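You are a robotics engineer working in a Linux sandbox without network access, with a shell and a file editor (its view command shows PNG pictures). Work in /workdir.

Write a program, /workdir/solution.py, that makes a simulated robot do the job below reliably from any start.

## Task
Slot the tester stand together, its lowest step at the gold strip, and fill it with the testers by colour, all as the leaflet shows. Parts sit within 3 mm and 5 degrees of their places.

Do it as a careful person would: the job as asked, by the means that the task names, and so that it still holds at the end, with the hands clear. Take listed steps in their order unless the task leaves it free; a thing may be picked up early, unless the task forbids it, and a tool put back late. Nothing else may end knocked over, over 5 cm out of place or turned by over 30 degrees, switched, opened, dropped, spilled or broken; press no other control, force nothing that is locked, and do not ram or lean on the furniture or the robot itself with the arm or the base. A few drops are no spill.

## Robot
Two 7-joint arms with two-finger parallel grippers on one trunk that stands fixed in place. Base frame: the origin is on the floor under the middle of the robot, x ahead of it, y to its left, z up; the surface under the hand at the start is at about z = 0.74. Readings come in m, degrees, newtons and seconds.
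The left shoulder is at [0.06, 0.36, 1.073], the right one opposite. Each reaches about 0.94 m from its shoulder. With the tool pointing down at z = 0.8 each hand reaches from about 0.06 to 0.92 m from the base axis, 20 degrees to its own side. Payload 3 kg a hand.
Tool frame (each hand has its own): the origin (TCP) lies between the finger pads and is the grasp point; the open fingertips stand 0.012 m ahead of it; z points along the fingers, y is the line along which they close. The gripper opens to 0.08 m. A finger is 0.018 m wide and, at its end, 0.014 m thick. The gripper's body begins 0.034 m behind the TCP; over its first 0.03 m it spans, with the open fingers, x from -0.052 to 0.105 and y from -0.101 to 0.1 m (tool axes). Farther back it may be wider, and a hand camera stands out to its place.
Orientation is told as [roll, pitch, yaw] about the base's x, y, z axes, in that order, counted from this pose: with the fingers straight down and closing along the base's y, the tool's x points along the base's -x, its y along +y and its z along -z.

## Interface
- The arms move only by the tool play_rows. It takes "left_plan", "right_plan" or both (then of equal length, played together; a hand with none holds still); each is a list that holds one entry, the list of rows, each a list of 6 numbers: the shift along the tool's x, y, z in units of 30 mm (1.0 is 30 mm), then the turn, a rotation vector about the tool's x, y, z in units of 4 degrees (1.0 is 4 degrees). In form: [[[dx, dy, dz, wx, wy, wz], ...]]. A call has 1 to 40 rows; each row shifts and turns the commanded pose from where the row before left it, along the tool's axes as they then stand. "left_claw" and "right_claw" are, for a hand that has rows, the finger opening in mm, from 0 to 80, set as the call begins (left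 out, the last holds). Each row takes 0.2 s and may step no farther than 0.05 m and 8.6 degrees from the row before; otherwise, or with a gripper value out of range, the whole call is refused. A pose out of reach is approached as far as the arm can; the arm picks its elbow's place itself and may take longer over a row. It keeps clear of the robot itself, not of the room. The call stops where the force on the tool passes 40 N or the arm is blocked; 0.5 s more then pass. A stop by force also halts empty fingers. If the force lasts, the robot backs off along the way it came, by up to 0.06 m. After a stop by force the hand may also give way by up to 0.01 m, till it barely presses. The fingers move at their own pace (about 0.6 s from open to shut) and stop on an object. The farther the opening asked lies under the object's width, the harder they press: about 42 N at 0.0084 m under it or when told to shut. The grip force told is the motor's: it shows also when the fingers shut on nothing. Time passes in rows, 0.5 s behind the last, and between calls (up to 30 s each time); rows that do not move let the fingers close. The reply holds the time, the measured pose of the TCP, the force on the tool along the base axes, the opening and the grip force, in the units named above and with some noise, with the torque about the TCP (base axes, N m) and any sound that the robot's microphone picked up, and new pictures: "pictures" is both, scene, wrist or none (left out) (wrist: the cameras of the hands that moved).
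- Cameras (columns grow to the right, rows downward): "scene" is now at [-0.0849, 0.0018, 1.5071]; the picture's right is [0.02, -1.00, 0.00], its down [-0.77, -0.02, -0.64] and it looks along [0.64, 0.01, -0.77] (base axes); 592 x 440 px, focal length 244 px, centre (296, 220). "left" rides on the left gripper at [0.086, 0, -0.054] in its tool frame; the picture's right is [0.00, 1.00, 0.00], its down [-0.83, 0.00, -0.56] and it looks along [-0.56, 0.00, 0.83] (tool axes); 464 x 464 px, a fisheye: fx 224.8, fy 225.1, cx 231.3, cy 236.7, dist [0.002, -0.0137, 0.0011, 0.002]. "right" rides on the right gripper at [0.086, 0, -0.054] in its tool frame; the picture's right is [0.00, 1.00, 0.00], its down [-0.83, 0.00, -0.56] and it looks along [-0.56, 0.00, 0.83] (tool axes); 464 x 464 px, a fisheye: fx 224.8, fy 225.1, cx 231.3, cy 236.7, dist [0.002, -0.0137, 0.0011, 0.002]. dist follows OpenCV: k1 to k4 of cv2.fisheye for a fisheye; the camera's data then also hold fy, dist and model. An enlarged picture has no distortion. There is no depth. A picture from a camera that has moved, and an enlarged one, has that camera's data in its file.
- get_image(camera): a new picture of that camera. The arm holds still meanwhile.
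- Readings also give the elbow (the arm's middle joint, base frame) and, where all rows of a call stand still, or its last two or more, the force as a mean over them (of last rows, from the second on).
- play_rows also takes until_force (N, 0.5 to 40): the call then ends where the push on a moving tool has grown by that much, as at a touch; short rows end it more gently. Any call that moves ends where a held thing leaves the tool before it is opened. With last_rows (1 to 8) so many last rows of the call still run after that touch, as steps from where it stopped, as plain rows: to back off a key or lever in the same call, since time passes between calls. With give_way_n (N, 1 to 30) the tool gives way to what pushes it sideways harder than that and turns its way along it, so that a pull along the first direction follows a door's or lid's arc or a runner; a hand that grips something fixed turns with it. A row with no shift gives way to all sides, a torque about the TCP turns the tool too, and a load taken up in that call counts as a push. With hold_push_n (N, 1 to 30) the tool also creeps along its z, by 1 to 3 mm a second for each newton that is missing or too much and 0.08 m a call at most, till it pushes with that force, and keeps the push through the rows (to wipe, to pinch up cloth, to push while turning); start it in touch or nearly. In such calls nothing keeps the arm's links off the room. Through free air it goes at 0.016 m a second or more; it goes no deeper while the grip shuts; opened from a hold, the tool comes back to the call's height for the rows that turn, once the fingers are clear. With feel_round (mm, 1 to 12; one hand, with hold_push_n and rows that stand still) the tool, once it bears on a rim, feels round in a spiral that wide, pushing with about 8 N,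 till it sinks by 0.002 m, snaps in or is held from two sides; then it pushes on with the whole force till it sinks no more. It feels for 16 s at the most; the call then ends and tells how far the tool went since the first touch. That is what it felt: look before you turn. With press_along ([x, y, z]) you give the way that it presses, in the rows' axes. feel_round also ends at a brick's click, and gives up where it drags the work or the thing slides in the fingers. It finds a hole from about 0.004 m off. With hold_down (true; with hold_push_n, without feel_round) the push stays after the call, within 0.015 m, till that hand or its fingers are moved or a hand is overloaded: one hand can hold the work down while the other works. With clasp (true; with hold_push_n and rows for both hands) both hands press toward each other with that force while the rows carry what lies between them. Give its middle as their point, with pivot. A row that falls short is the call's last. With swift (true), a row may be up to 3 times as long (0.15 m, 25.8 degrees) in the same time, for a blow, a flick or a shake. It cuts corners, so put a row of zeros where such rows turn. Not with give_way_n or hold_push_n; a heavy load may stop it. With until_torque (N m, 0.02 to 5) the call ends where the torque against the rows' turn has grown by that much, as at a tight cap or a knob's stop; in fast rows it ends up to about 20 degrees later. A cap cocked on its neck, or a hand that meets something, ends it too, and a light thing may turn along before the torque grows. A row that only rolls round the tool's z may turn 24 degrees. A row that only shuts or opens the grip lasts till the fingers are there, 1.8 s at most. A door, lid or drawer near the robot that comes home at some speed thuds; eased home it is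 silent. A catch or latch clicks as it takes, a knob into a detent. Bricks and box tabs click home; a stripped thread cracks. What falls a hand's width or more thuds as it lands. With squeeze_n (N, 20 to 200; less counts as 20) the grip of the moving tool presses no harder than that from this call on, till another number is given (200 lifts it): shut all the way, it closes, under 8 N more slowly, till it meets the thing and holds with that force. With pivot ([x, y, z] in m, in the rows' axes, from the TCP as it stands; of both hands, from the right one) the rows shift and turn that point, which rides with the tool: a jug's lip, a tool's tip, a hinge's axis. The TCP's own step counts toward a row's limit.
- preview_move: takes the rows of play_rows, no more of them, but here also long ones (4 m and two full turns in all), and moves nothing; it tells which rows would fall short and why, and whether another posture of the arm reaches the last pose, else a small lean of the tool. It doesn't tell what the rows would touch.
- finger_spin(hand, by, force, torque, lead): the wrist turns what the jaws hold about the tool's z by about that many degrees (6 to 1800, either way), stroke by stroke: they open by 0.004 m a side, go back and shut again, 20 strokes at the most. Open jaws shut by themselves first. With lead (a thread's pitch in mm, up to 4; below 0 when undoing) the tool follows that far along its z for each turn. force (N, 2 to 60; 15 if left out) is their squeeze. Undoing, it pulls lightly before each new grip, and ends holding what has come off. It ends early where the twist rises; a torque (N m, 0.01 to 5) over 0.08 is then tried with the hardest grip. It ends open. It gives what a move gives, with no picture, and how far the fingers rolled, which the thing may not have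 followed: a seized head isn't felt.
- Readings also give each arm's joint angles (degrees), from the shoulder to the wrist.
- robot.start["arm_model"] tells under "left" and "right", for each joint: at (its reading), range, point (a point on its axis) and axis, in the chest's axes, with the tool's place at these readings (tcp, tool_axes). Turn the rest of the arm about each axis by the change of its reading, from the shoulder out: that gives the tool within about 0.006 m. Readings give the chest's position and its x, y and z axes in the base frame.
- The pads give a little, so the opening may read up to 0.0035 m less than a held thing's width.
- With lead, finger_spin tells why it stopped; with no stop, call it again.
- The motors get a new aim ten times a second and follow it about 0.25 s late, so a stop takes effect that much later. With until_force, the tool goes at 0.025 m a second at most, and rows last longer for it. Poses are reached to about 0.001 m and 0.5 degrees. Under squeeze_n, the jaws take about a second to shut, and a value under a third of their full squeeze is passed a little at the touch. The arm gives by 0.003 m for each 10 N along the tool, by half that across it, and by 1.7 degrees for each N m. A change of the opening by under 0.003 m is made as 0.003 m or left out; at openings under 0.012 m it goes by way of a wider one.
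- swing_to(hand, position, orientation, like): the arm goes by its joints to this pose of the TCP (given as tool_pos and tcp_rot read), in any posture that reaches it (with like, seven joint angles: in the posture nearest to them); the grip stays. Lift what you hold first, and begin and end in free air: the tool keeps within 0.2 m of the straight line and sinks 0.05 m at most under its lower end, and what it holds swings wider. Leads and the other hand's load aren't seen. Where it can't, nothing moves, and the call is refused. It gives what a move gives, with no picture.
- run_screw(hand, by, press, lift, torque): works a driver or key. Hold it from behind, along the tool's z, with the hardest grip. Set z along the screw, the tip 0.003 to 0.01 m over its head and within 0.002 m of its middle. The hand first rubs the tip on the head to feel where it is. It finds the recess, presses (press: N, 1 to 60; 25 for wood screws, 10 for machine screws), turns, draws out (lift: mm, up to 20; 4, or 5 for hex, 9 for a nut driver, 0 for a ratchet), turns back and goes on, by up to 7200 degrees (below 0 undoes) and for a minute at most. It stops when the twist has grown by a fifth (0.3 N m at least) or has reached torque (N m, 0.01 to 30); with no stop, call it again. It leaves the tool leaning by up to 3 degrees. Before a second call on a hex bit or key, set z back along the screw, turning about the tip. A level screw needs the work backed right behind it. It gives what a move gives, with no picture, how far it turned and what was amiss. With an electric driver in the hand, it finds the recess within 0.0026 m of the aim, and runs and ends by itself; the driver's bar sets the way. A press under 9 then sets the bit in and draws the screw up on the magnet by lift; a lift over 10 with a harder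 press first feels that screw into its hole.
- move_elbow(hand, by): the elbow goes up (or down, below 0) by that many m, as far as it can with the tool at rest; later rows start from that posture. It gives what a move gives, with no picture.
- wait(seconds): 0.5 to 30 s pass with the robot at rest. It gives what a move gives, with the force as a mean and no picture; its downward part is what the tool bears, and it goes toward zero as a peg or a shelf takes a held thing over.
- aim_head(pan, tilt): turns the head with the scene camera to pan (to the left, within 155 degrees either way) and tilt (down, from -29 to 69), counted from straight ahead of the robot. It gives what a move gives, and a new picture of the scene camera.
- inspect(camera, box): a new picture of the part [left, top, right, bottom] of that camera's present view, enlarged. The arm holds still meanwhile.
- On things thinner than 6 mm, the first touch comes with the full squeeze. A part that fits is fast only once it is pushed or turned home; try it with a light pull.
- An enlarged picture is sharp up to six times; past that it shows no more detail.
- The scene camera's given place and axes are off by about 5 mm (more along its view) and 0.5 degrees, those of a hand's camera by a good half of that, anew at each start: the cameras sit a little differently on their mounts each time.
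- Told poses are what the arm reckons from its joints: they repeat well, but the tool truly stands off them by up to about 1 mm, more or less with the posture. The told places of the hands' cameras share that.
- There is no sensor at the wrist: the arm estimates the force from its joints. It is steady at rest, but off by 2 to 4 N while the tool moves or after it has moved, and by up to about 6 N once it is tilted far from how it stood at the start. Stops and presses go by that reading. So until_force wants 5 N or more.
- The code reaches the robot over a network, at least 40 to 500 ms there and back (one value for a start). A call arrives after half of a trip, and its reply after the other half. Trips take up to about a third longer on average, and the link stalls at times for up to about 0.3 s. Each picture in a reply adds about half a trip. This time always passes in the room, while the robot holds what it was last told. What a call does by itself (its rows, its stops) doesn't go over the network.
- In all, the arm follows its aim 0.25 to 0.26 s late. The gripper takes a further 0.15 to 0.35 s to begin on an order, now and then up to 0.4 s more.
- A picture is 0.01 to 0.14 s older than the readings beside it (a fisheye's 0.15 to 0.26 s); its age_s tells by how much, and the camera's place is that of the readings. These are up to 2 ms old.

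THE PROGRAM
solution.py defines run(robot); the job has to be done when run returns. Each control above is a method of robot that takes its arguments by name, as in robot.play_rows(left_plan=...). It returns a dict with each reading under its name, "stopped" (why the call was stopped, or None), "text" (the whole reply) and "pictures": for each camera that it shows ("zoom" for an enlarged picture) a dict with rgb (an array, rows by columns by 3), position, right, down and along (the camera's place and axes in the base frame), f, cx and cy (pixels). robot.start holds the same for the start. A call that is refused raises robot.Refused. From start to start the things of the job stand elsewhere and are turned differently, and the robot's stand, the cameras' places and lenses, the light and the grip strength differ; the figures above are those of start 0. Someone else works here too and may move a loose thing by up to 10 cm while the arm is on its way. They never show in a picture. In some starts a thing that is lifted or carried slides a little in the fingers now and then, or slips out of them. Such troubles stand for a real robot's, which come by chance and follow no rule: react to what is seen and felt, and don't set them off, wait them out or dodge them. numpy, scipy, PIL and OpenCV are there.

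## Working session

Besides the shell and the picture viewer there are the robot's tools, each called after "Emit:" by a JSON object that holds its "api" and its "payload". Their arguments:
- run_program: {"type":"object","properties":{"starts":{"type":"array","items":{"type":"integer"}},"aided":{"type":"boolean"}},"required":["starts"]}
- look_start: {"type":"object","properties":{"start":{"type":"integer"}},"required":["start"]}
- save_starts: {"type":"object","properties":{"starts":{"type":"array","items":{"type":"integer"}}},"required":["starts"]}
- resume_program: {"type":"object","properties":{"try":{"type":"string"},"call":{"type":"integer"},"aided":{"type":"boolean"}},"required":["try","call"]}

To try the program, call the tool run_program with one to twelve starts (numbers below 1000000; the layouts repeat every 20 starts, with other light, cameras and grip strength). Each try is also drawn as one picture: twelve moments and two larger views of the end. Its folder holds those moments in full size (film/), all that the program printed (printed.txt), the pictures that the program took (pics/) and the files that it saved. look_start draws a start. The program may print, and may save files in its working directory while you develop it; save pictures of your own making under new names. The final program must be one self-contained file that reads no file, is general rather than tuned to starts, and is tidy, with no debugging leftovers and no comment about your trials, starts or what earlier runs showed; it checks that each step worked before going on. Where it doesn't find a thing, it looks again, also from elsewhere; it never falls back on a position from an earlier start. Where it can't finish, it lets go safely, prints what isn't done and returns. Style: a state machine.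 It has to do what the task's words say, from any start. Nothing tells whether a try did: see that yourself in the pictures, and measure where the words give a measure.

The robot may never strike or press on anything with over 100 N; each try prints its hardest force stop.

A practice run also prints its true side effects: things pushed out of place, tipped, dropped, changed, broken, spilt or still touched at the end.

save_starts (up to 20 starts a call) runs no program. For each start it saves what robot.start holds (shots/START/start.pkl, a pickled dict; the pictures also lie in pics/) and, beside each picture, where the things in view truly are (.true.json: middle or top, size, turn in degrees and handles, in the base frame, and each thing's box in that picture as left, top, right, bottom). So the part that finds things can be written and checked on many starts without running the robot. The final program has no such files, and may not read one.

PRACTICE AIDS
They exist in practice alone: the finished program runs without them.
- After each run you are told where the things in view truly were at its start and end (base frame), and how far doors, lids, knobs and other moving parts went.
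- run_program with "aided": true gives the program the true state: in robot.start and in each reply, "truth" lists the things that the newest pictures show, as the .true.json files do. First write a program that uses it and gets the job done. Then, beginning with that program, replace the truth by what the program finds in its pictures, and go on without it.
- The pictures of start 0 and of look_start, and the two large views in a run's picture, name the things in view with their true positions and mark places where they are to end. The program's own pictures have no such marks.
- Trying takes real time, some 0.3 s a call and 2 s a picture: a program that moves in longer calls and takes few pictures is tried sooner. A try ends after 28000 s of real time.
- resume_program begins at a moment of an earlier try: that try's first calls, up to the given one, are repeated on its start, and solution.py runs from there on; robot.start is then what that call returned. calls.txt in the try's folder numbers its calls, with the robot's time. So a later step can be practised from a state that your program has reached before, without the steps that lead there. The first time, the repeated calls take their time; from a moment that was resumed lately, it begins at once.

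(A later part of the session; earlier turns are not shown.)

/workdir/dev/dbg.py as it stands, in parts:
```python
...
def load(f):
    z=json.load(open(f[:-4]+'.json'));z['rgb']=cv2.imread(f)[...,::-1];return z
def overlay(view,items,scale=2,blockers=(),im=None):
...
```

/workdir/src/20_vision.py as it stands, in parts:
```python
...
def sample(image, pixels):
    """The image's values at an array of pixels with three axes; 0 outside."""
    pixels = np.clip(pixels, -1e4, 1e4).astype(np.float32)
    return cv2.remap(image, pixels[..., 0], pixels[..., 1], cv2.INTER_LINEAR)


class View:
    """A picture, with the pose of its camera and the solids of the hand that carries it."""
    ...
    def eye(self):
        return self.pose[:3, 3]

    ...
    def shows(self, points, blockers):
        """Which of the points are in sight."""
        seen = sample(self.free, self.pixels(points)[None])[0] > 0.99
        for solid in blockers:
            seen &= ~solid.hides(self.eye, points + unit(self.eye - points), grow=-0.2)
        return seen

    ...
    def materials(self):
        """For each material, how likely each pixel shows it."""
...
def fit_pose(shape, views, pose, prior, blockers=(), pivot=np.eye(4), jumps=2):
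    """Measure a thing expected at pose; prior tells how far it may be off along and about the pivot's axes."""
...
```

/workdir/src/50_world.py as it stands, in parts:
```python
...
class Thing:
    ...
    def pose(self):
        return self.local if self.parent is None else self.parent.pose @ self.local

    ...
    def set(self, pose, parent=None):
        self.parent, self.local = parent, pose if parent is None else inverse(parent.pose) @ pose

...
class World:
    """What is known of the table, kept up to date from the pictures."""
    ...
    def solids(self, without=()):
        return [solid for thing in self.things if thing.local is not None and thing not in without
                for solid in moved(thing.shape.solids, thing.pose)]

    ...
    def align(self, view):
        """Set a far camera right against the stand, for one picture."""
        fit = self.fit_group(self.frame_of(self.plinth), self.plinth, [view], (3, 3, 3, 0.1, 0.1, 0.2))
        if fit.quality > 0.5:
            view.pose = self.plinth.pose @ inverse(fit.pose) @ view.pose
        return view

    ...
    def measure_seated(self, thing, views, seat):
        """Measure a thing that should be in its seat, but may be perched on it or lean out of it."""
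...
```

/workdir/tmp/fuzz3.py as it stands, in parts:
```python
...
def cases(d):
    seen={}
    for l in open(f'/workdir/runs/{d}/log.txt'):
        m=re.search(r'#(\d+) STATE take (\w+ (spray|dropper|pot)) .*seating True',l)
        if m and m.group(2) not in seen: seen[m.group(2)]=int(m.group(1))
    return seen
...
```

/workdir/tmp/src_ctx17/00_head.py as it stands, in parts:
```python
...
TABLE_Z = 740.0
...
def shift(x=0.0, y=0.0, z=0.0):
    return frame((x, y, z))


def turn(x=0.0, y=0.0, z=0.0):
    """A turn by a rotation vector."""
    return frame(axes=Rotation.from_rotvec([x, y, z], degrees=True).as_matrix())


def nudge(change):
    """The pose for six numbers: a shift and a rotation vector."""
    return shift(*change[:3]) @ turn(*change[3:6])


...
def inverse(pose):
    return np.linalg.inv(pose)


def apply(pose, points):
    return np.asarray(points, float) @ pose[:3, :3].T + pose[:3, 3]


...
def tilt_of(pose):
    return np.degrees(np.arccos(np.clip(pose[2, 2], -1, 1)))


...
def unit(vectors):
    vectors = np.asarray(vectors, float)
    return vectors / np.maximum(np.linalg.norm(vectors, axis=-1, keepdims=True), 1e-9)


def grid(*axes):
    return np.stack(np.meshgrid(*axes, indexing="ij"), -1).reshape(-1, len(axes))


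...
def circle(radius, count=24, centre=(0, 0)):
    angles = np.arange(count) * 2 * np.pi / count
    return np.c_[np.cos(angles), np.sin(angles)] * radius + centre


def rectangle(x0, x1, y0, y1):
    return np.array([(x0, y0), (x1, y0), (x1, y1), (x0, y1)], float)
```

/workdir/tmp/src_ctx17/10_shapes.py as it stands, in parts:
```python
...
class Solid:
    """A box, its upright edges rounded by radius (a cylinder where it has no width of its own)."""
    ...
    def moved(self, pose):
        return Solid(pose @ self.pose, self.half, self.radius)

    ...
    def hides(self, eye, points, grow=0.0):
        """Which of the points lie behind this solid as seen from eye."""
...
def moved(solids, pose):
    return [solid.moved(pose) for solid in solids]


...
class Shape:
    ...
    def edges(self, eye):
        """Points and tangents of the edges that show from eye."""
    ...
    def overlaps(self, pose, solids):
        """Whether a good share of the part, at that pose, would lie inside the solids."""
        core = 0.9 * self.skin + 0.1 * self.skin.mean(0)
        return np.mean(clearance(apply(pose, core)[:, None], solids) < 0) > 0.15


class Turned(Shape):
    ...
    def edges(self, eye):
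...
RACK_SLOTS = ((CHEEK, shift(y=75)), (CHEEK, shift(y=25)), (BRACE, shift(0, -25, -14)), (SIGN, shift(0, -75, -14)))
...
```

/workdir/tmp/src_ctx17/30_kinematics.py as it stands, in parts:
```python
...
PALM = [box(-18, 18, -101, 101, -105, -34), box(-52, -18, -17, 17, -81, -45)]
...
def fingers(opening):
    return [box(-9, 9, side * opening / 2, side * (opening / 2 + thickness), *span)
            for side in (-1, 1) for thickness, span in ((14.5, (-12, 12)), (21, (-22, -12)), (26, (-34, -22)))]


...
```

```bash
cd /workdir && cat > tmp/fd/proto.py <<'E'
from scipy.ndimage import gaussian_filter, map_coordinates
VOXEL = 5.0

def spread(points, poses):
    return points @ poses[:, :3, :3].transpose(0, 2, 1) + poses[:, None, :3, 3]

def evidence(views, points, materials, blockers, alike):
    total = 0.0
    for view in views:
        pixels = view.pixels(points)[None]
        share = sum(weight * sample(view.share([name]), pixels)[0] for name, weight in materials.items())
        known = np.any([solid.hides(view.eye, view.eye + 5 * (points - view.eye), grow=2) for solid in alike] + [share < 0], 0)
        total = total + view.shows(points, blockers) * (share * np.where(known, 0.25, 1) - (1 - share))
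    return total / len(views)

def likely_poses(shape, views, near, materials, blockers, alike, count=5):
    random = np.random.default_rng(0)
    corner = np.r_[near[:2, 3] - 280, TABLE_Z]
    cells = grid(*[np.arange(size // VOXEL) for size in (560, 560, 200)])
    points = corner + VOXEL * cells
    volume = np.concatenate([evidence(views, chunk, materials, blockers, alike) for chunk in np.array_split(points, 40)]).reshape(cells[-1].astype(int) + 1)
    core = np.concatenate([Solid(s.pose, np.maximum(s.half - 4, 0)).skin(18) for s in shape.solids])
    middle = core.mean(0); core = core - middle
    def scores(poses, vol):
        return map_coordinates(vol, ((spread(core, poses) - corner) / VOXEL).T, order=1, cval=-1).mean(0)
    def poses_of(places, turns):
        poses = np.tile(np.eye(4), (len(places), 1, 1)); poses[:, :3, 3], poses[:, :3, :3] = places, turns.as_matrix(); return poses
    blurred = gaussian_filter(np.maximum(volume, 0) ** 2, 2)
    weights = blurred.ravel() ** 2 + 1e-12
    poses = poses_of(points[random.choice(len(points), 30000, p=weights / weights.sum())], Rotation.random(30000, random_state=0))
    poses = poses[np.argsort(-scores(poses, blurred))[:300]]
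    for size, vol in [(s, blurred) for s in (20, 14, 10, 7, 5)] + [(s, volume) for s in (7, 5, 4, 3, 2, 2, 1.5, 1)]:
        n = len(poses) * 24
        steps = random.normal(size=(n, 6)) * size * (random.random((n, 6)) < 0.4); steps[:len(poses)] = 0
        trials = np.tile(poses, (24, 1, 1)) @ poses_of(steps[:, :3], Rotation.from_rotvec(steps[:, 3:], degrees=True))
        marks = scores(trials, vol).reshape(24, -1)
        poses = trials.reshape(24, -1, 4, 4)[marks.argmax(0), np.arange(len(poses))]
    order = np.argsort(-marks.max(0)); found = []
    for k in order:
        skin = apply(poses[k], core)
        if all(cKDTree(other).query(skin)[0].max() > 22 for _, _, other in found):
            found.append((marks.max(0)[k], poses[k] @ shift(*-middle), skin))
        if len(found) == count: break
    return [(m, p) for m, p, _ in found], middle, core + middle
E
cat > tmp/fd/h.py <<'E'
exec(open('/workdir/tmp/st.py').read())
import time
CASES=pickle.load(open('/workdir/tmp/fd/cases.pkl','rb'))
def setup(c):
    W=World(); P={t.name:t for t in W.things}
    for n,p,par in c['things']:
        if p is not None and n in('plinth','rack'): P[n].set(p)
    for n,p,par in c['things']:
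        if p is not None and n not in('plinth','rack'): P[n].set(p,P.get(par))
    t=P[c['name']]; t.parent=t.local=None
    W.table=np.float32(rectangle(250,1000,-750,750))
    views=[View(load(f),corr,moved(fingers(g)+PALM,tool)) for f,corr,(tool,g) in c['views']]
    views.append(W.align(View(load(c['zoom']),c['scene'])))
    # the point looked at: the middle of the two viewpoints' lines of sight on the table
    spots=[v.eye+v.pose[:3,2]*(740-v.eye[2])/v.pose[2,2] for v in views[:2]]
    near=shift(*np.mean([tool[:3,3] for _,_,(tool,g) in c['views']],0))
    return W,t,views,near
def truth_of(c,t):
    key={'cheek':'cheek','brace':'brace','shelf':'shelf','sign':'sign'}[c['name'].split()[-1]]
    return [(np.array(x['centre'])*1000,x['tilt'],x['yaw']) for x in (c['truth'] or []) if key in x['name']]
def centre(t,p): 
    s=t.shape.skin; return apply(p,(s.min(0)+s.max(0))/2)
def picture(name,views,W,t,poses):
    ims=[overlay(v,[(t.shape,p,col) for p,col in zip(poses,[(0,255,0),(0,0,255),(255,0,255)])][::-1],2,W.solids([t])) for v in views]
    ims=[cv2.resize(i,(int(i.shape[1]*700/i.shape[0]),700),interpolation=cv2.INTER_AREA) for i in ims]
    cv2.imwrite(name,np.hstack(ims))
E
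cat > tmp/fd/t1.py <<'E'
exec(open('/workdir/tmp/fd/h.py').read()); exec(open('/workdir/tmp/fd/proto.py').read())
for i in map(int,sys.argv[1:]):
    c=CASES[i]; W,t,views,near=setup(c); t0=time.time()
    blockers=W.solids([t]); wood=[x for x in W.parts if x is not W.sign]
    alike=W.solids([t]+[x for x in W.things if x not in wood]) if t is not W.sign else W.solids([t]+[x for x in W.things if x is not W.plinth])
    mats={'sign':1,'black':1,'white':.3,'grey':.3} if t is W.sign else {'wood':1,'yellow':1,'rack':.35}
    found,middle,core=likely_poses(t.shape,views,near,mats,blockers,alike); t1=time.time()
    res=[]
    for m,p in found:
        for flip in (0,180):
            f=fit_pose(t.shape,views,p@shift(*middle)@turn(x=flip)@shift(*-middle),(6,6,6,5,4,4),blockers,shift(*middle),jumps=3)
            e=evidence(views,apply(f.pose,core),mats,blockers,alike).mean()
            res.append((f.quality,f.count,e,m,f.pose,t.shape.overlaps(f.pose,blockers)))
    print(i,c['run'],c['name'],'near',near[:2,3],'old',c['old'],'%.1fs %.1fs'%(t1-t0,time.time()-t1),[(a,b) for a,b,_ in truth_of(c,t)])
    for q,n,e,m,p,o in res: print('    q %.2f n %d e %.2f m %.2f'%(q,n,e,m),centre(t,p),'tilt %.0f'%tilt_of(p),'OV' if o else '')
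    best=max(res,key=lambda r:r[0]*max(r[2],0))
    picture(f'/workdir/tmp/fd/o_{i}.jpg',views,W,t,[best[4]])
E
python3 tmp/fd/t1.py 134 135
```

```text
134 058_start396 cross brace near [ 601.8 -108.6] old None 12.5s 2.3s []
    q 0.49 n 634 e 0.53 m 0.60 [ 701.8 -212.5  779. ] tilt 180 
    q 0.65 n 612 e 0.52 m 0.60 [ 702.  -212.6  778.9] tilt 0 
    q 0.26 n 538 e 0.49 m 0.52 [ 712.4 -222.6  779.6] tilt 17 
    q 0.30 n 666 e 0.48 m 0.52 [ 711.7 -216.1  779.2] tilt 180 
    q 0.56 n 524 e 0.51 m 0.50 [ 684.1 -206.2  778.8] tilt 1 
    q 0.41 n 526 e 0.47 m 0.50 [ 673.5 -203.2  778.8] tilt 176 
    q 0.28 n 731 e 0.43 m 0.44 [ 724.4 -221.   779. ] tilt 180 
    q 0.31 n 598 e 0.55 m 0.44 [ 718.9 -223.7  779.4] tilt 13 
    q 0.43 n 565 e 0.40 m 0.44 [ 674.8 -202.3  778.7] tilt 0 
    q 0.38 n 522 e 0.42 m 0.44 [ 670.8 -206.8  779.5] tilt 163 
135 058_start393 top shelf near [672.6 -13.7] old None 13.9s 2.1s []
    q 0.64 n 513 e 0.43 m 0.45 [ 782.2 -106.1  812.2] tilt 74 
    q 0.49 n 713 e 0.43 m 0.45 [ 782.2 -106.2  812.3] tilt 106 
    q 0.48 n 714 e 0.43 m 0.44 [ 782.2 -106.2  812.3] tilt 106 
    q 0.63 n 513 e 0.43 m 0.44 [ 782.2 -106.1  812.2] tilt 74 
    q 0.23 n 612 e 0.32 m 0.43 [ 796.9 -128.4  807.7] tilt 63 
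    q 0.26 n 567 e 0.35 m 0.43 [ 794.  -122.3  812.4] tilt 112 
    q 0.20 n 479 e 0.39 m 0.43 [708.8 -79.3 854. ] tilt 134 
    q 0.15 n 716 e 0.34 m 0.43 [718.  -84.  840.2] tilt 40 
    q 0.28 n 627 e 0.35 m 0.43 [ 764.7 -109.3  830. ] tilt 113 
    q 0.28 n 625 e 0.33 m 0.43 [ 766.3 -107.9  827.7] tilt 67 
```

```bash
cd /workdir/tmp/fd && python3 -c "
import cv2,numpy as np
a,b=[cv2.imread(f'o_{i}.jpg') for i in (134,135)]; w=min(a.shape[1],b.shape[1]); cv2.imwrite('m.jpg',np.vstack([a[:,:w],b[:,:w]]))"
```

```text
(no output)
```

View /workdir/tmp/fd/m.jpg

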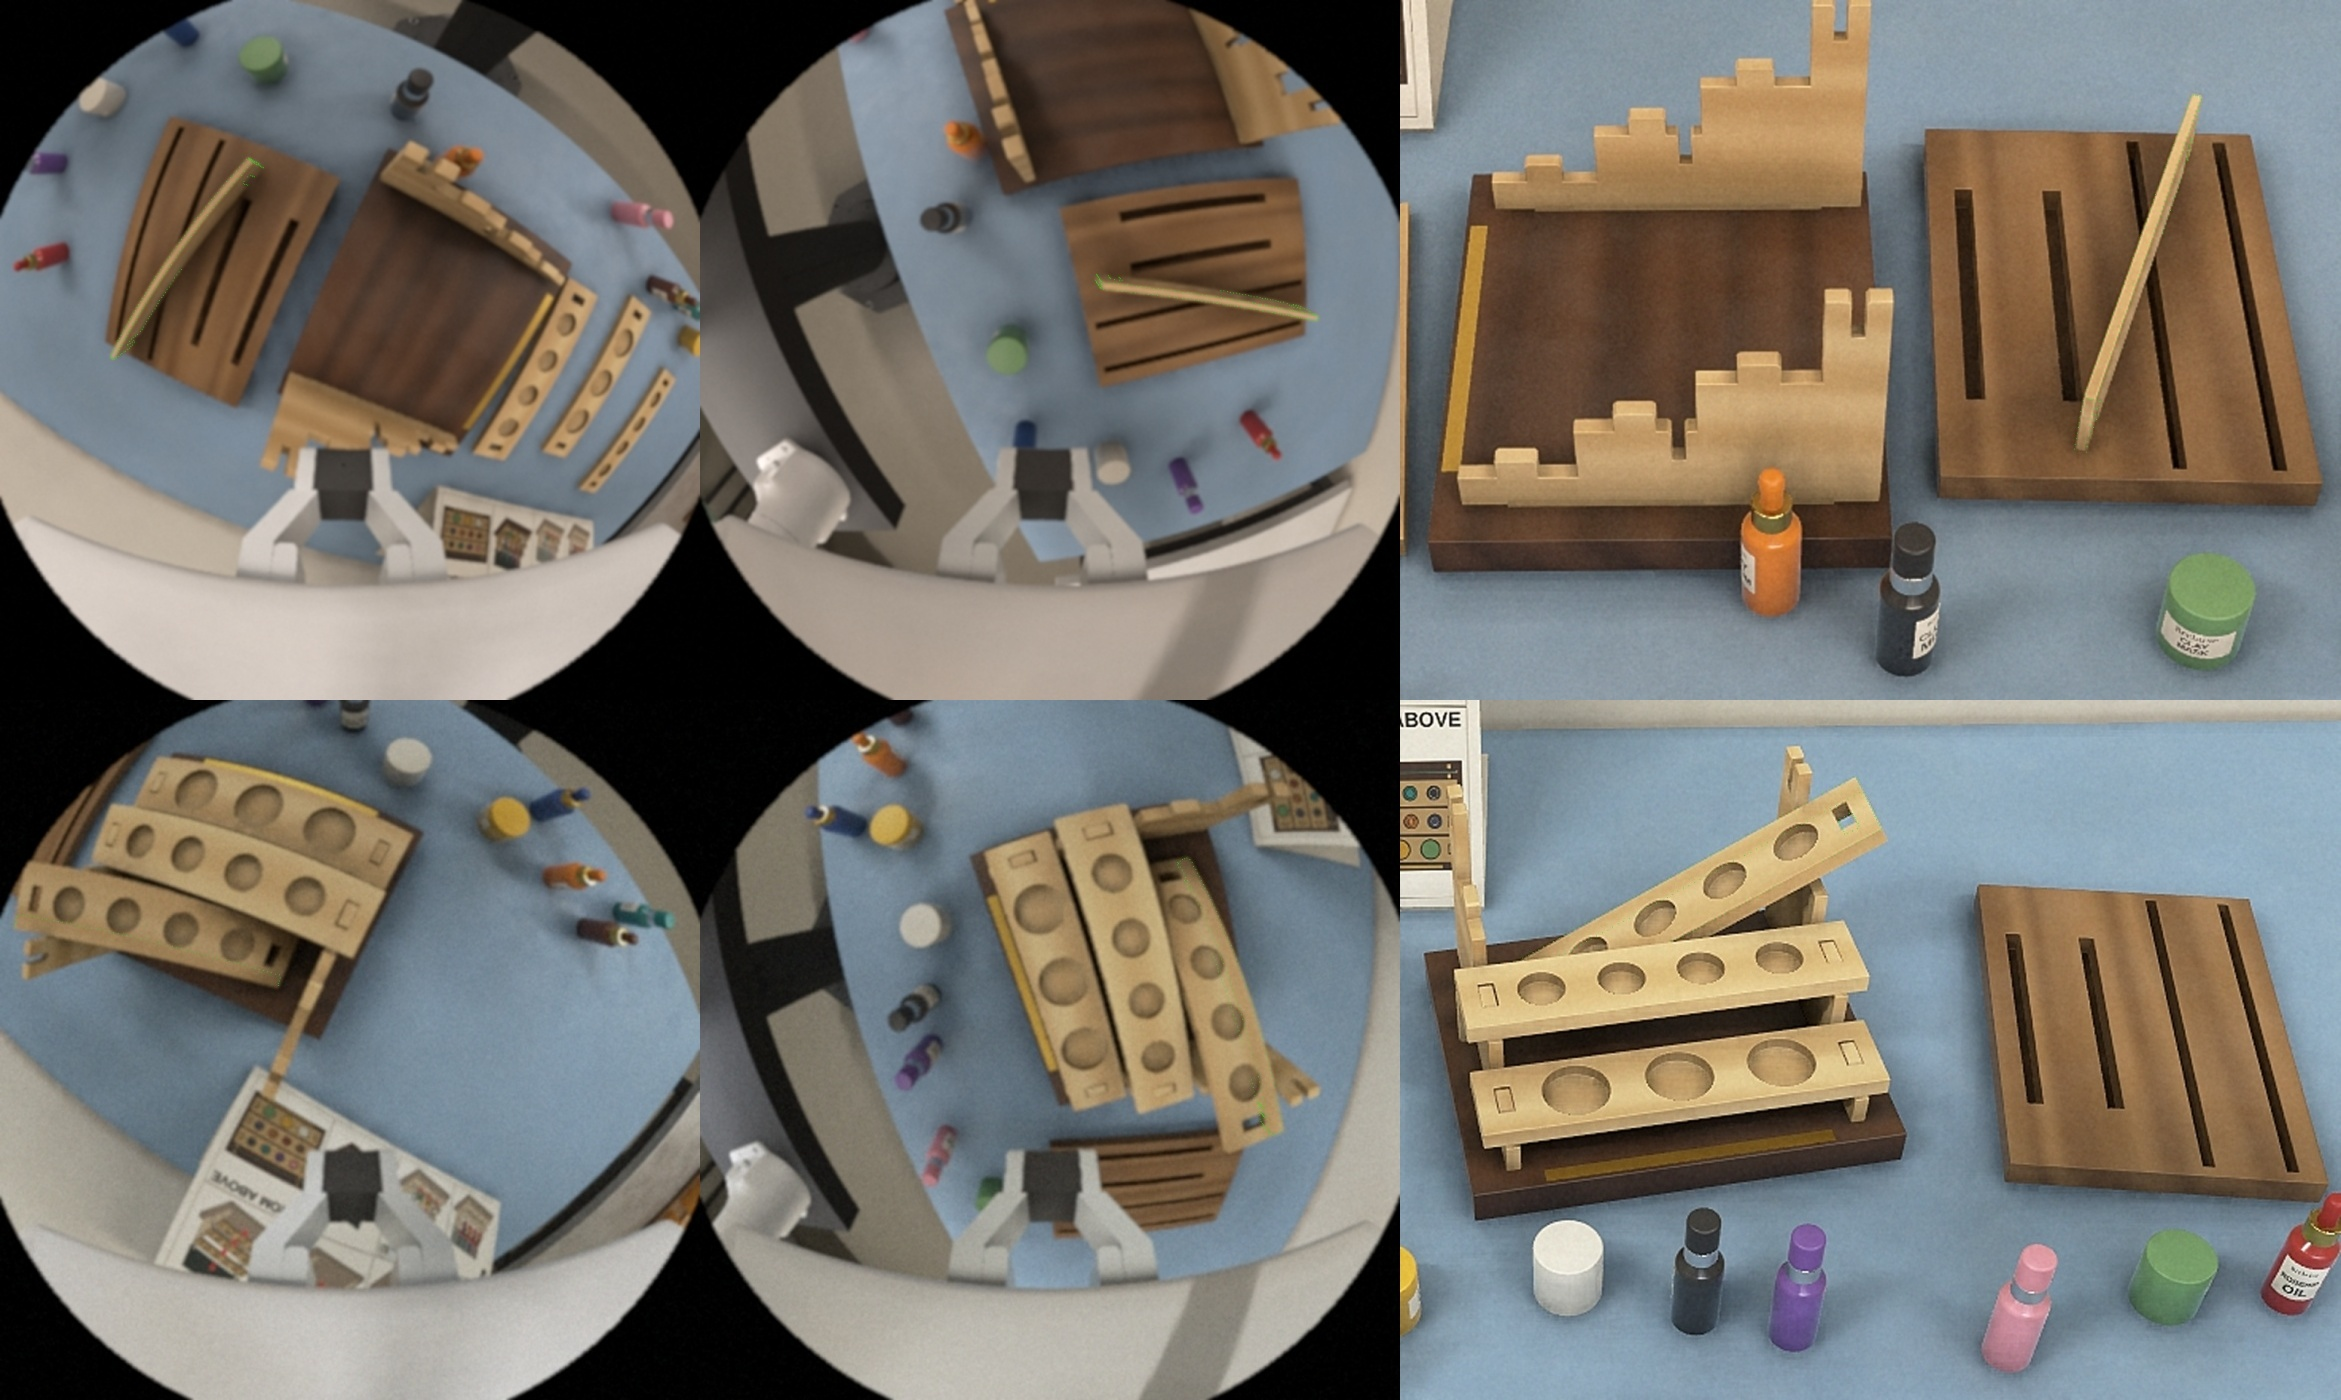

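```bash
cd /workdir && python3 - <<'E'
s=open('tmp/fd/h.py').read()
s=s[:s.index('def picture')]+'''def picture(name,views,W,t,poses,size=480):
    ims=[]; B=W.solids([t])
    for v in views:
        px=np.concatenate([v.pixels(apply(p,t.shape.skin)) for p in poses]); c=(px.min(0)+px.max(0))/2; r=max((px.max(0)-px.min(0)).max()*0.65,50); k=size/(2*r)
        im=cv2.warpAffine((v.rgb[...,::-1]*255).astype(np.uint8),np.array([[k,0,size/2-k*c[0]],[0,k,size/2-k*c[1]]]),(size,size),flags=cv2.INTER_CUBIC)
        for p,col in list(zip(poses,[(0,255,0),(0,0,255),(255,0,255)]))[::-1]:
            P=apply(p,t.shape.edges(apply(inverse(p),v.eye))[0]); P=P[v.shows(P,B)] if len(P) else P
            for u in (v.pixels(P)-c)*k+size/2: cv2.circle(im,(int(u[0]),int(u[1])),1,col,-1)
        ims.append(im)
    im=np.hstack(ims); cv2.putText(im,name.split('/')[-1][:-4],(4,20),0,.7,(0,0,255),2); cv2.imwrite(name,im)
'''
open('tmp/fd/h.py','w').write(s)
E
cat > tmp/fd/mm.py <<'E'
import cv2,sys,numpy as np
ims=[cv2.imread(f'/workdir/tmp/fd/o_{i}.jpg') for i in sys.argv[1:]]
if len(ims)>4:
    ims=[cv2.resize(i,None,fx=.68,fy=.68,interpolation=cv2.INTER_AREA) for i in ims]
    if len(ims)%2: ims.append(ims[0]*0)
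    ims=[np.hstack(ims[k:k+2]) for k in range(0,len(ims),2)]
cv2.imwrite('/workdir/tmp/fd/m.jpg',np.vstack(ims))
E
python3 tmp/fd/t1.py 134 135 >/dev/null; python3 tmp/fd/mm.py 134 135
```

```text
(no output)
```

View /workdir/tmp/fd/m.jpg

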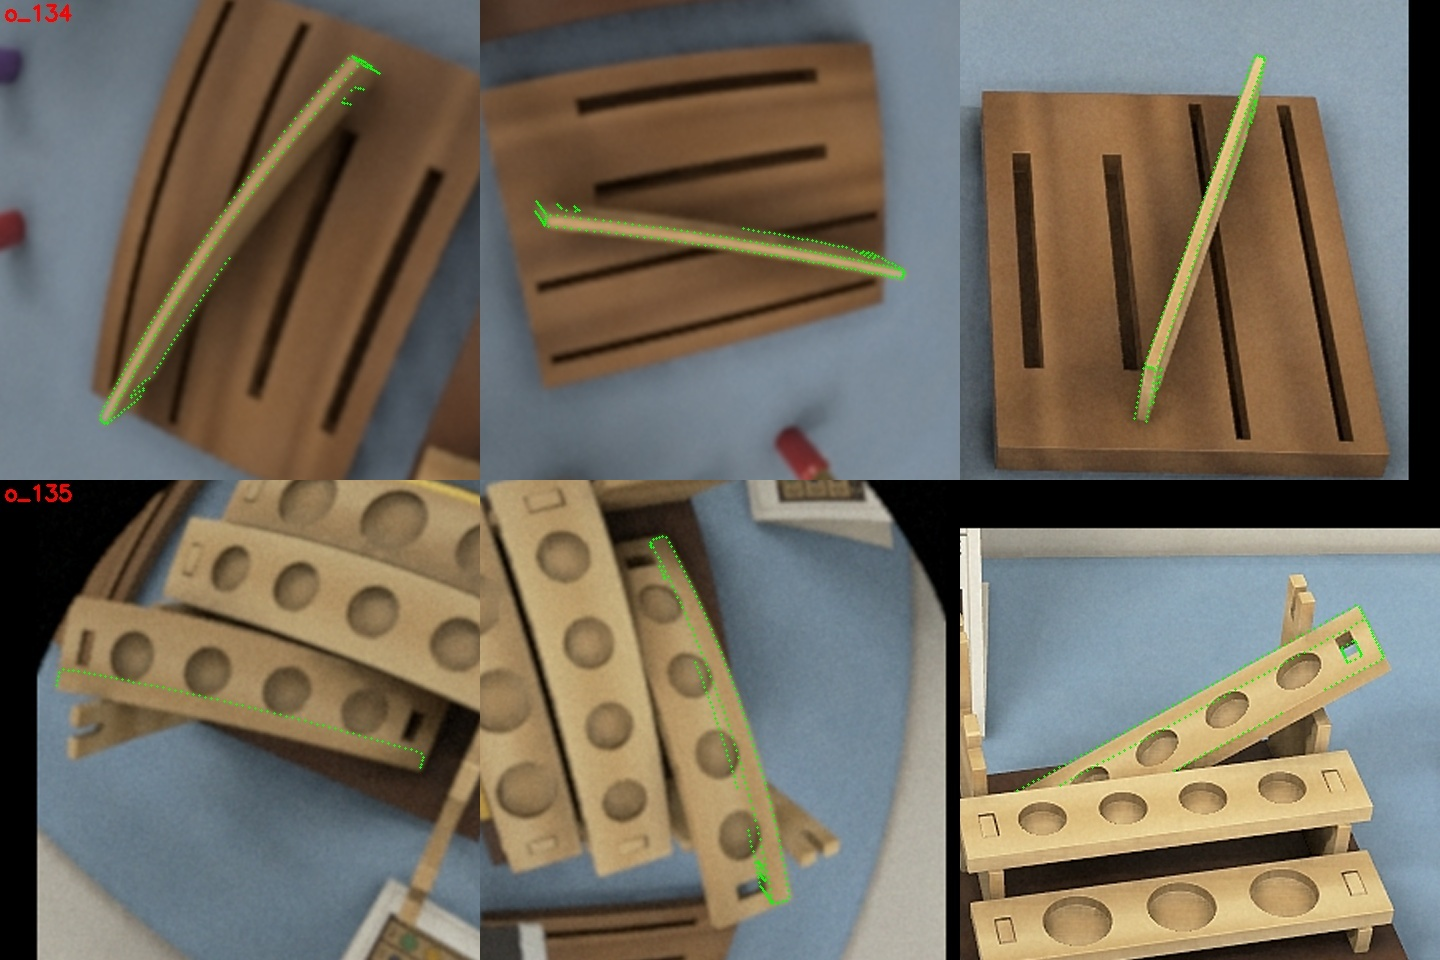

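```bash
cd /workdir && cat > tmp/fd/proto.py <<'E'
from scipy.ndimage import gaussian_filter, map_coordinates
VOXEL = 5.0

def covered(view, solids):
    mask = np.zeros(view.size[::-1], np.uint8)
    for solid in solids:
        pixels = view.pixels(solid.skin(8))
        for piece in np.array_split(pixels[np.argsort(pixels[:, 0])], 1 + len(pixels) // 150):
            cv2.fillConvexPoly(mask, cv2.convexHull(np.clip(piece, -1e4, 1e4).round().astype(np.int32)), 1)
    return cv2.dilate(mask, np.ones((3, 3), np.uint8))

def clue_map(view, tints):
    return sum(view.share(materials.split()) * (2 - 0.9 * covered(view, alike)) for materials, alike in tints).astype(np.float32) - 1

def poses_of(places, turns):
    poses = np.tile(np.eye(4), (len(places), 1, 1)); poses[:, :3, 3], poses[:, :3, :3] = places, turns.as_matrix(); return poses

class Clues:
    def __init__(self, shape, views, near, tints, blockers):
        self.corner = np.r_[near[:2, 3] - 280, TABLE_Z]
        layer = grid(*[np.arange(0, 560, VOXEL)] * 2, [0]) + self.corner
        self.points = np.stack([layer + (0, 0, z) for z in np.arange(0, 200, VOXEL)], 1).reshape(112, 112, -1, 3)
        self.eyes = np.array([view.eye for view in views])
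        self.maps = [clue_map(view, tints) for view in views]
        self.volumes = [np.array([sample(m, view.pixels(row)[None])[0] * view.shows(row, blockers) for row in self.points.reshape(40, -1, 3)]).reshape(112, 112, -1)
                        for view, m in zip(views, self.maps)]
        core = np.concatenate([Solid(s.pose, np.maximum(s.half - 4, 0)).skin(18) for s in shape.solids])
        self.middle = core.mean(0); self.core = core - self.middle
        size = np.ptp(shape.skin, axis=0); self.faces = size.min() / size
    def scores(self, poses, volumes):
        cells = ((spread(self.core, poses) - self.corner) / VOXEL).T
        total = 0
        for eye, volume in zip(self.eyes, volumes):
            area = np.abs(np.einsum("nk,nkj->nj", unit(eye - poses[:, :3, 3]), poses[:, :3, :3])) @ self.faces
            total += (area + AREA0) * map_coordinates(volume, cells, order=1, cval=-1).mean(0)
        return total / len(volumes)
    def score(self, pose):
        return self.scores((pose @ shift(*self.middle))[None], self.volumes)[0]
    def likely(self, count=5):
        random = np.random.default_rng(0); points = self.points.reshape(-1, 3)
        hull = gaussian_filter(np.maximum(np.mean(self.volumes, 0), 0) ** 2, 2)
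        weights = hull.ravel() ** 2 + 1e-12
        poses = poses_of(points[random.choice(len(points), 30000, p=weights / weights.sum())], Rotation.random(30000, random_state=0))
        poses = poses[np.argsort(-self.scores(poses, [hull]))[:300]]
        soft = [gaussian_filter(v, 1.5) for v in self.volumes]
        for size, vol in [(s, [hull]) for s in (20, 12)] + [(s, soft) for s in (15, 10, 7, 5)] + [(s, self.volumes) for s in (7, 5, 3, 2, 1.5, 1)]:
            n = len(poses) * 24
            steps = random.normal(size=(n, 6)) * size * (random.random((n, 6)) < 0.4); steps[:len(poses)] = 0
            trials = np.tile(poses, (24, 1, 1)) @ poses_of(steps[:, :3], Rotation.from_rotvec(steps[:, 3:], degrees=True))
            marks = self.scores(trials, vol).reshape(24, -1)
            poses = trials.reshape(24, -1, 4, 4)[marks.argmax(0), np.arange(len(poses))]
        order = np.argsort(-marks.max(0)); found = []
        for k in order:
            skin = apply(poses[k], self.core)
            if all(cKDTree(other).query(skin)[0].max() > 18 for _, _, other in found):
                found.append((marks.max(0)[k], poses[k] @ shift(*-self.middle), skin))
            if len(found) == count: break
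        return [(m, p) for m, p, _ in found]
AREA0=0.2
E
cat > tmp/fd/t1.py <<'E'
exec(open('/workdir/tmp/fd/h.py').read()); exec(open('/workdir/tmp/fd/proto.py').read())
V='-v' in sys.argv
for i in [int(a) for a in sys.argv[1:] if a!='-v']:
    c=CASES[i]; W,t,views,near=setup(c); t0=time.time()
    blockers=W.solids([t]); wood=[x for x in W.parts if x is not W.sign]
    only=lambda L:W.solids([t]+[x for x in W.things if x not in L])
    tints=[('sign black',only([W.plinth,W.testers[3]])),('white grey',blockers)] if t is W.sign else [('wood yellow',only(wood+[W.leaflet,W.testers[9]])),('rack',only(wood+[W.leaflet,W.rack,W.plinth]))]
    C=Clues(t.shape,views,near,tints,blockers); t1=time.time(); found=C.likely(); t2=time.time(); middle=C.middle
    res=[]
    for m,p in found:
        for flip in (0,180):
            f=fit_pose(t.shape,views,p@shift(*middle)@turn(x=flip)@shift(*-middle),(6,6,6,5,4,4),blockers,shift(*middle),jumps=3)
            res.append((f.quality,f.count,C.score(f.pose),m,f.pose,t.shape.overlaps(f.pose,blockers)))
    res.sort(key=lambda r:-r[0]**2*max(r[2],0.01)); best=res[0]
    old=None if c['old'] is None else nudge(c['old']); tr=truth_of(c,t); ce=centre(t,best[4])
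    err=min([(np.linalg.norm(a-ce),b) for a,b,_ in tr],default=(-1,-1)); erro=-1 if old is None else min([np.linalg.norm(a-centre(t,old)) for a,b,_ in tr],default=-1)
    print(i,c['run'],c['name'],'q %.2f n %d e %.2f m %.2f'%best[:4],ce,'tilt %.0f'%tilt_of(best[4]),'| true err %.0f tilt %d'%err,'| old','none' if old is None else 'err %.0f d %.0f tilt %.0f e %.2f'%(erro,np.linalg.norm(centre(t,old)-ce),tilt_of(old),C.score(old)),'%.0f+%.0f+%.0fs'%(t1-t0,t2-t1,time.time()-t2),flush=True)
    if V:
        for q,n,e,m,p,o in res: print('    q %.2f n %d e %.2f m %.2f'%(q,n,e,m),centre(t,p),'tilt %.0f'%tilt_of(p),'OV' if o else '')
        cv2.imwrite(f'/workdir/tmp/fd/o_c{i}.jpg',np.hstack([cv2.resize((m+1)*127,(480,480)) for m in C.maps]))
    picture(f'/workdir/tmp/fd/o_{i}.jpg',views,W,t,[best[4]]+([old] if old is not None else []))
E
python3 tmp/fd/t1.py -v 134 135; python3 tmp/fd/mm.py 134 c134 135 c135
```

```text
134 058_start396 cross brace q 0.65 n 611 e 0.26 m 0.31 [ 702.  -212.6  778.9] tilt 0 | true err -1 tilt -1 | old none 7+1+2s
    q 0.65 n 611 e 0.26 m 0.31 [ 702.  -212.6  778.9] tilt 0 
    q 0.62 n 603 e 0.26 m 0.26 [ 702.1 -212.6  778.9] tilt 0 
    q 0.62 n 550 e 0.24 m 0.26 [ 699.9 -216.6  779.6] tilt 13 
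    q 0.54 n 522 e 0.26 m 0.28 [ 684.3 -206.2  778.8] tilt 1 
    q 0.50 n 631 e 0.26 m 0.26 [ 701.9 -212.5  779. ] tilt 180 
    q 0.49 n 633 e 0.26 m 0.31 [ 701.8 -212.5  779. ] tilt 180 
    q 0.47 n 550 e 0.25 m 0.28 [ 684.4 -206.   778.8] tilt 0 
    q 0.45 n 527 e 0.23 m 0.28 [ 673.8 -202.9  778.8] tilt 177 
    q 0.42 n 571 e 0.25 m 0.28 [ 683.9 -205.7  778.8] tilt 180 
    q 0.42 n 548 e 0.22 m 0.26 [ 699.6 -217.8  779.7] tilt 163 
135 058_start393 top shelf q 0.88 n 976 e 0.44 m 0.47 [ 751.5 -101.1  830.4] tilt 28 | true err -1 tilt -1 | old none 8+2+2s
    q 0.88 n 976 e 0.44 m 0.47 [ 751.5 -101.1  830.4] tilt 28 
    q 0.88 n 976 e 0.44 m 0.45 [ 751.5 -101.1  830.4] tilt 28 
    q 0.88 n 976 e 0.44 m 0.45 [ 751.5 -101.   830.4] tilt 28 
    q 0.88 n 976 e 0.44 m 0.45 [ 751.5 -101.1  830.4] tilt 28 
    q 0.83 n 611 e 0.44 m 0.45 [ 751.5 -101.1  830.4] tilt 152 
    q 0.83 n 611 e 0.44 m 0.47 [ 751.5 -101.1  830.5] tilt 152 
    q 0.83 n 611 e 0.44 m 0.45 [ 751.5 -101.1  830.5] tilt 152 
    q 0.83 n 611 e 0.44 m 0.45 [ 751.5 -101.1  830.5] tilt 152 
    q 0.64 n 936 e 0.42 m 0.44 [ 753.2 -102.1  827.9] tilt 35 
    q 0.42 n 490 e 0.43 m 0.44 [ 753.9 -101.1  823.3] tilt 148 [ WARN:0@10.113] global loadsave.cpp:1063 imwrite_ Unsupported depth image for selected encoder is fallbacked to CV_8U.
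```

View /workdir/tmp/fd/m.jpg

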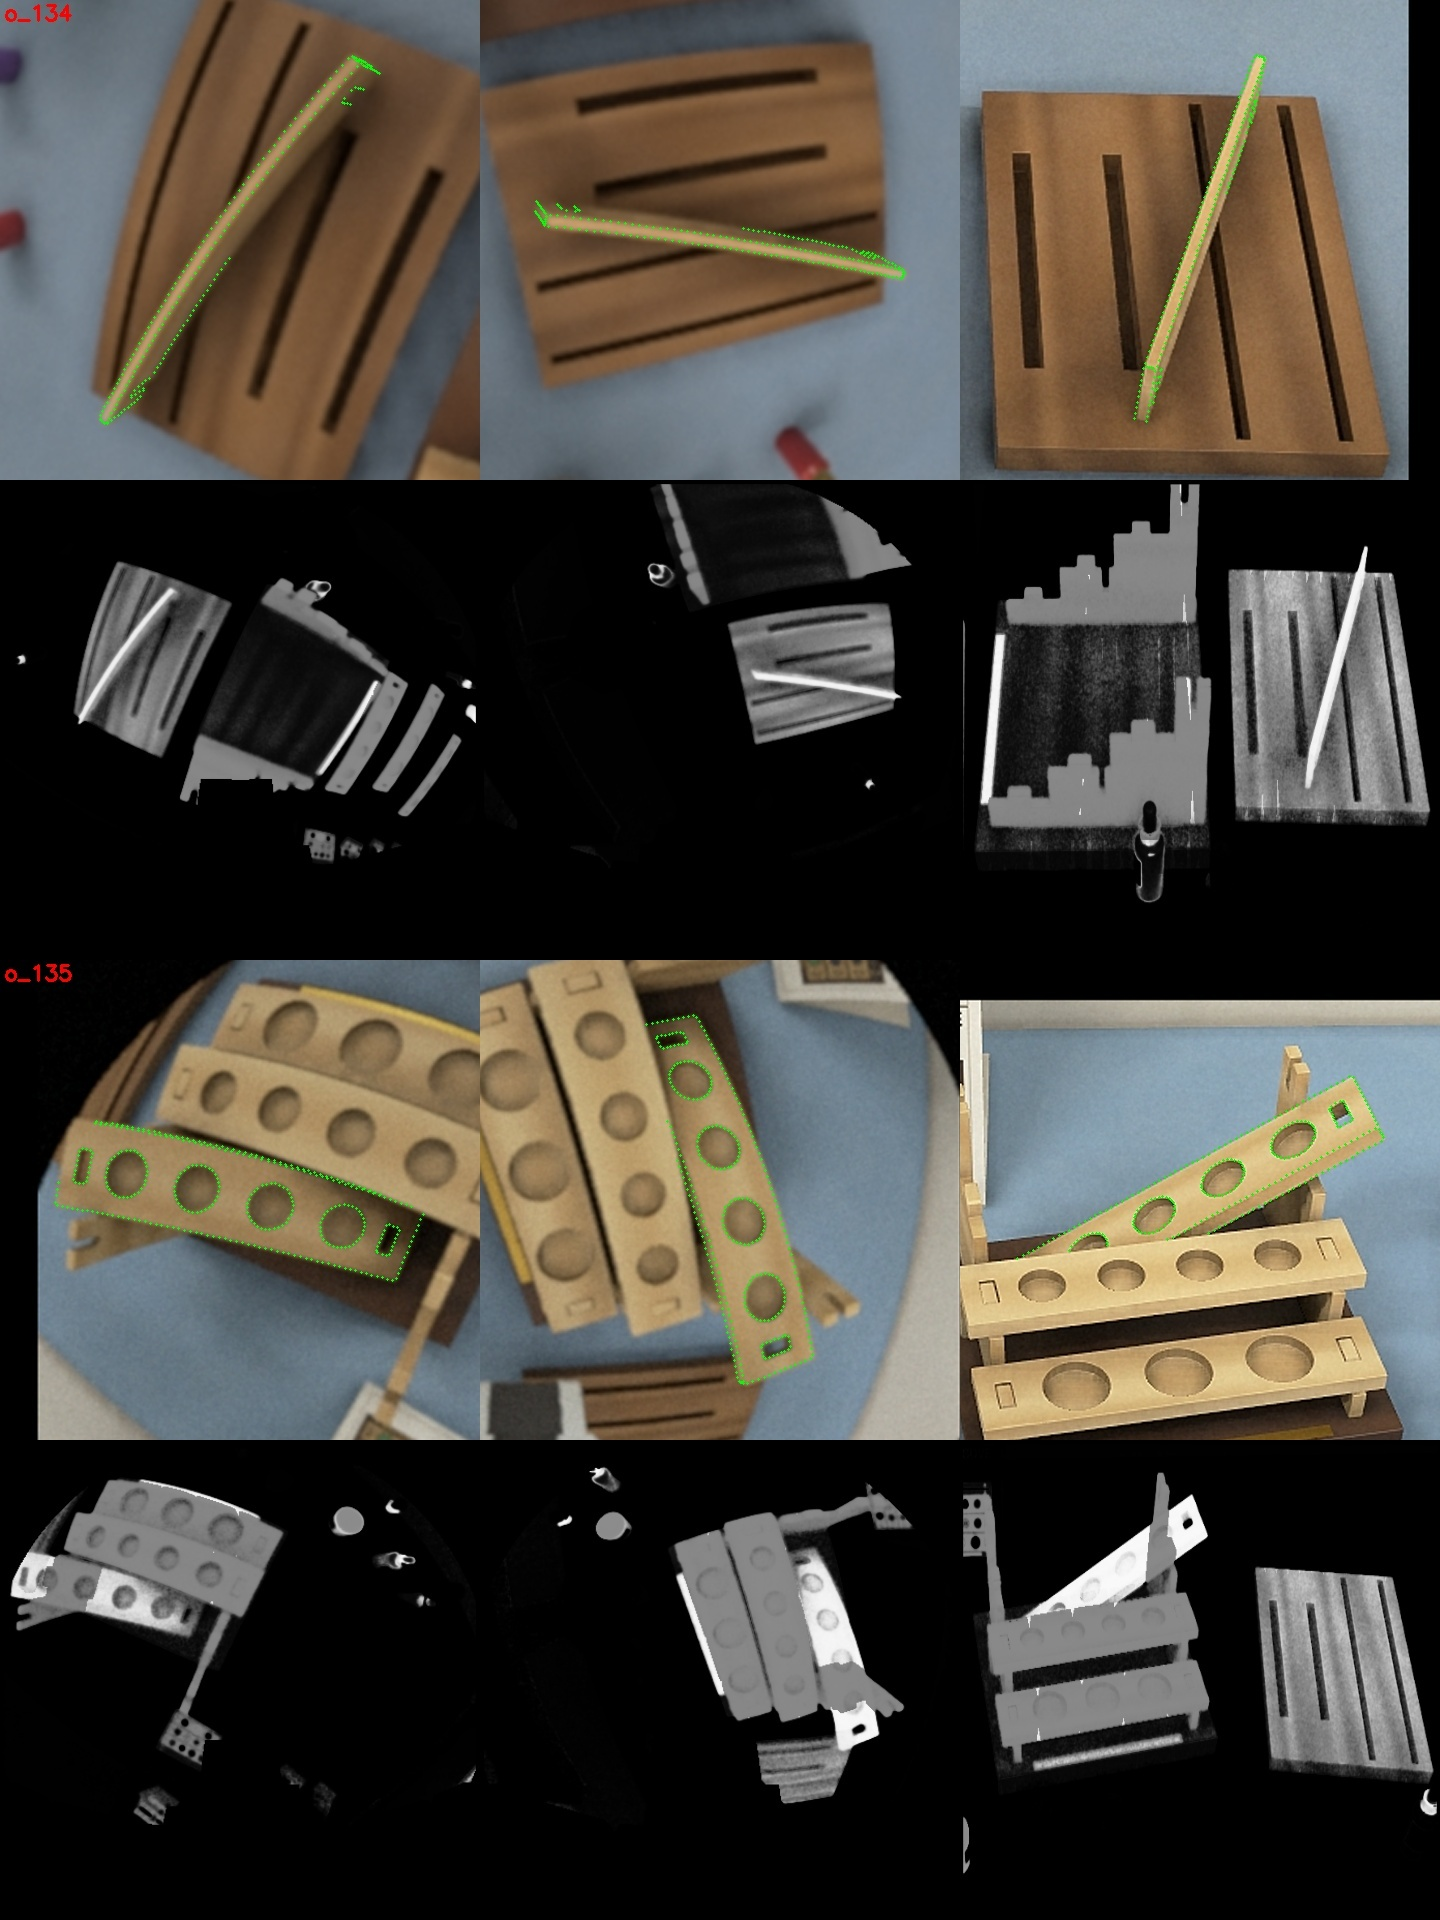

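```bash
cd /workdir && python3 - <<'E'
s=open('tmp/fd/proto.py').read()
s=s.replace('''        for piece in np.array_split(pixels[np.argsort(pixels[:, 0])], 1 + len(pixels) // 150):
''','''        pixels = pixels[np.argsort(pixels[:, 0])]
        for piece in [pixels[k:k + 200] for k in range(0, len(pixels), 100)]:
''')
open('tmp/fd/proto.py','w').write(s)
E
cat > tmp/fd/t2.py <<'E'
exec(open('/workdir/tmp/fd/h.py').read()); exec(open('/workdir/tmp/fd/proto.py').read())
part=int(sys.argv[1]); cnt={}; ids=[]
for i,c in enumerate(CASES):
    k=(c['run'],c['name']); cnt[k]=cnt.get(k,0)+1
    if cnt[k]<=2: ids.append(i)
for i in ids[part::2]:
    c=CASES[i]; W,t,views,near=setup(c)
    blockers=W.solids([t]); tall=W.solids([t,W.plinth,W.rack])
    tints=[('sign black',tall),('white grey',blockers)] if t is W.sign else [('wood yellow',tall),('rack',blockers)]
    C=Clues(t.shape,views,near,tints,blockers); found=C.likely(6); middle=C.middle
    res=[]
    def add(kind,f): res.append(dict(kind=kind,q=f.quality,n=f.count,shown=f.shown,e=C.score(f.pose),pose=f.pose,ov=t.shape.overlaps(f.pose,blockers)))
    for m,p in found:
        for flip in (0,180):
            add('free',fit_pose(t.shape,views,p@shift(*middle)@turn(x=flip)@shift(*-middle),(6,6,6,5,4,4),blockers,shift(*middle),jumps=3))
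    add('seat',W.measure_seated(t,views,W.plinth.pose@t.seat))
    if t in W.racked:
        slot=W.rack.pose@RACK_SLOTS[W.racked.index(t)][1]
        for along in (0,-15,15): add('slot',fit_pose(t.shape,views,slot@shift(along,0,abs(along)/2)@turn(y=-along/4),(8,2,4,3,3,1),blockers,jumps=3))
    if c['old'] is not None: add('old',fit_pose(t.shape,views,nudge(c['old']),(1,1,1,1,1,1),blockers,jumps=0))
    pickle.dump(res,open(f'/workdir/tmp/fd/r_{i}.pkl','wb'))
E
cat > tmp/fd/t3.py <<'E'
exec(open('/workdir/tmp/fd/h.py').read())
import os
W=World(); P={t.name:t for t in W.things}
RULE=lambda r:r['q']**2*r['n']**.5*max(r['e'],0.01)
for i,c in enumerate(CASES):
    if not os.path.exists(f'/workdir/tmp/fd/r_{i}.pkl'): continue
    t=P[c['name']]; res=pickle.load(open(f'/workdir/tmp/fd/r_{i}.pkl','rb')); old=[r for r in res if r['kind']=='old']; b=max([r for r in res if r['kind']!='old'],key=RULE)
    tr=truth_of(c,t); E=lambda r:min([(np.linalg.norm(a-centre(t,r['pose'])),x) for a,x,_ in tr],default=(-1,-1))
    d=lambda a,b:cKDTree(apply(a['pose'],t.shape.skin)).query(apply(b['pose'],t.shape.skin))[0].max()
    same=old and d(old[0],b)<6 and abs(tilt_of(old[0]['pose'])-tilt_of(b['pose']))<10
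    if same and '-a' not in sys.argv and b['q']>.55 and b['e']>.15: continue
    print(i,c['run'][:3]+c['run'][9:].rjust(4),c['name'][:9],b['kind'],'q %.2f n %d e %.2f'%(b['q'],b['n'],b['e']),'OV'*b['ov'],'z %.0f tilt %.0f'%(centre(t,b['pose'])[2],tilt_of(b['pose'])),'| true %.0f/%d'%E(b),'|','same' if same else 'none' if not old else 'old err %.0f tilt %.0f q %.2f e %.2f'%(E(old[0])[0],tilt_of(old[0]['pose']),old[0]['q'],old[0]['e']))
E
export OMP_NUM_THREADS=1; (python3 tmp/fd/t2.py 0 > tmp/fd/l0.txt 2>&1 &) ; timeout 570 python3 tmp/fd/t2.py 1 2>&1 | tail -5; ls tmp/fd/r_*.pkl | wc -l
```

```text
75
```

```bash
cd /workdir && sed -i 's/^    c=CASES\[i\]; W,t,views,near=setup(c)$/    if os.path.exists(f"\/workdir\/tmp\/fd\/r_{i}.pkl"): continue\n&/; s/^part=/import os\npart=/' tmp/fd/t2.py; export OMP_NUM_THREADS=1; timeout 500 python3 tmp/fd/t2.py 1; sleep 20; pgrep -f t2.py; ls tmp/fd/r_*.pkl | wc -l; python3 tmp/fd/t3.py
```

```text
107Traceback (most recent call last):
  File "/workdir/tmp/fd/t3.py", line 12, in <module>
    print(i,c['run'][:3]+c['run'][9:].rjust(4),c['name'][:9],b['kind'],'q %.2f n %d e %.2f'%(b['q'],b['n'],b['e']),'OV'*b['ov'],'z %.0f tilt %.0f'%(centre(t,b['pose'])[2],tilt_of(b['pose'])),'| true %.0f/%d'%E(b),'|','same' if same else 'none' if not old else 'old err %.0f tilt %.0f q %.2f e %.2f'%(E(old[0])[0],tilt_of(old[0]['pose']),old[0]['q'],old[0]['e']))
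                                                                                                                   ~~~~^~~~~~~~
TypeError: can't multiply sequence by non-int of type 'numpy.bool'
```

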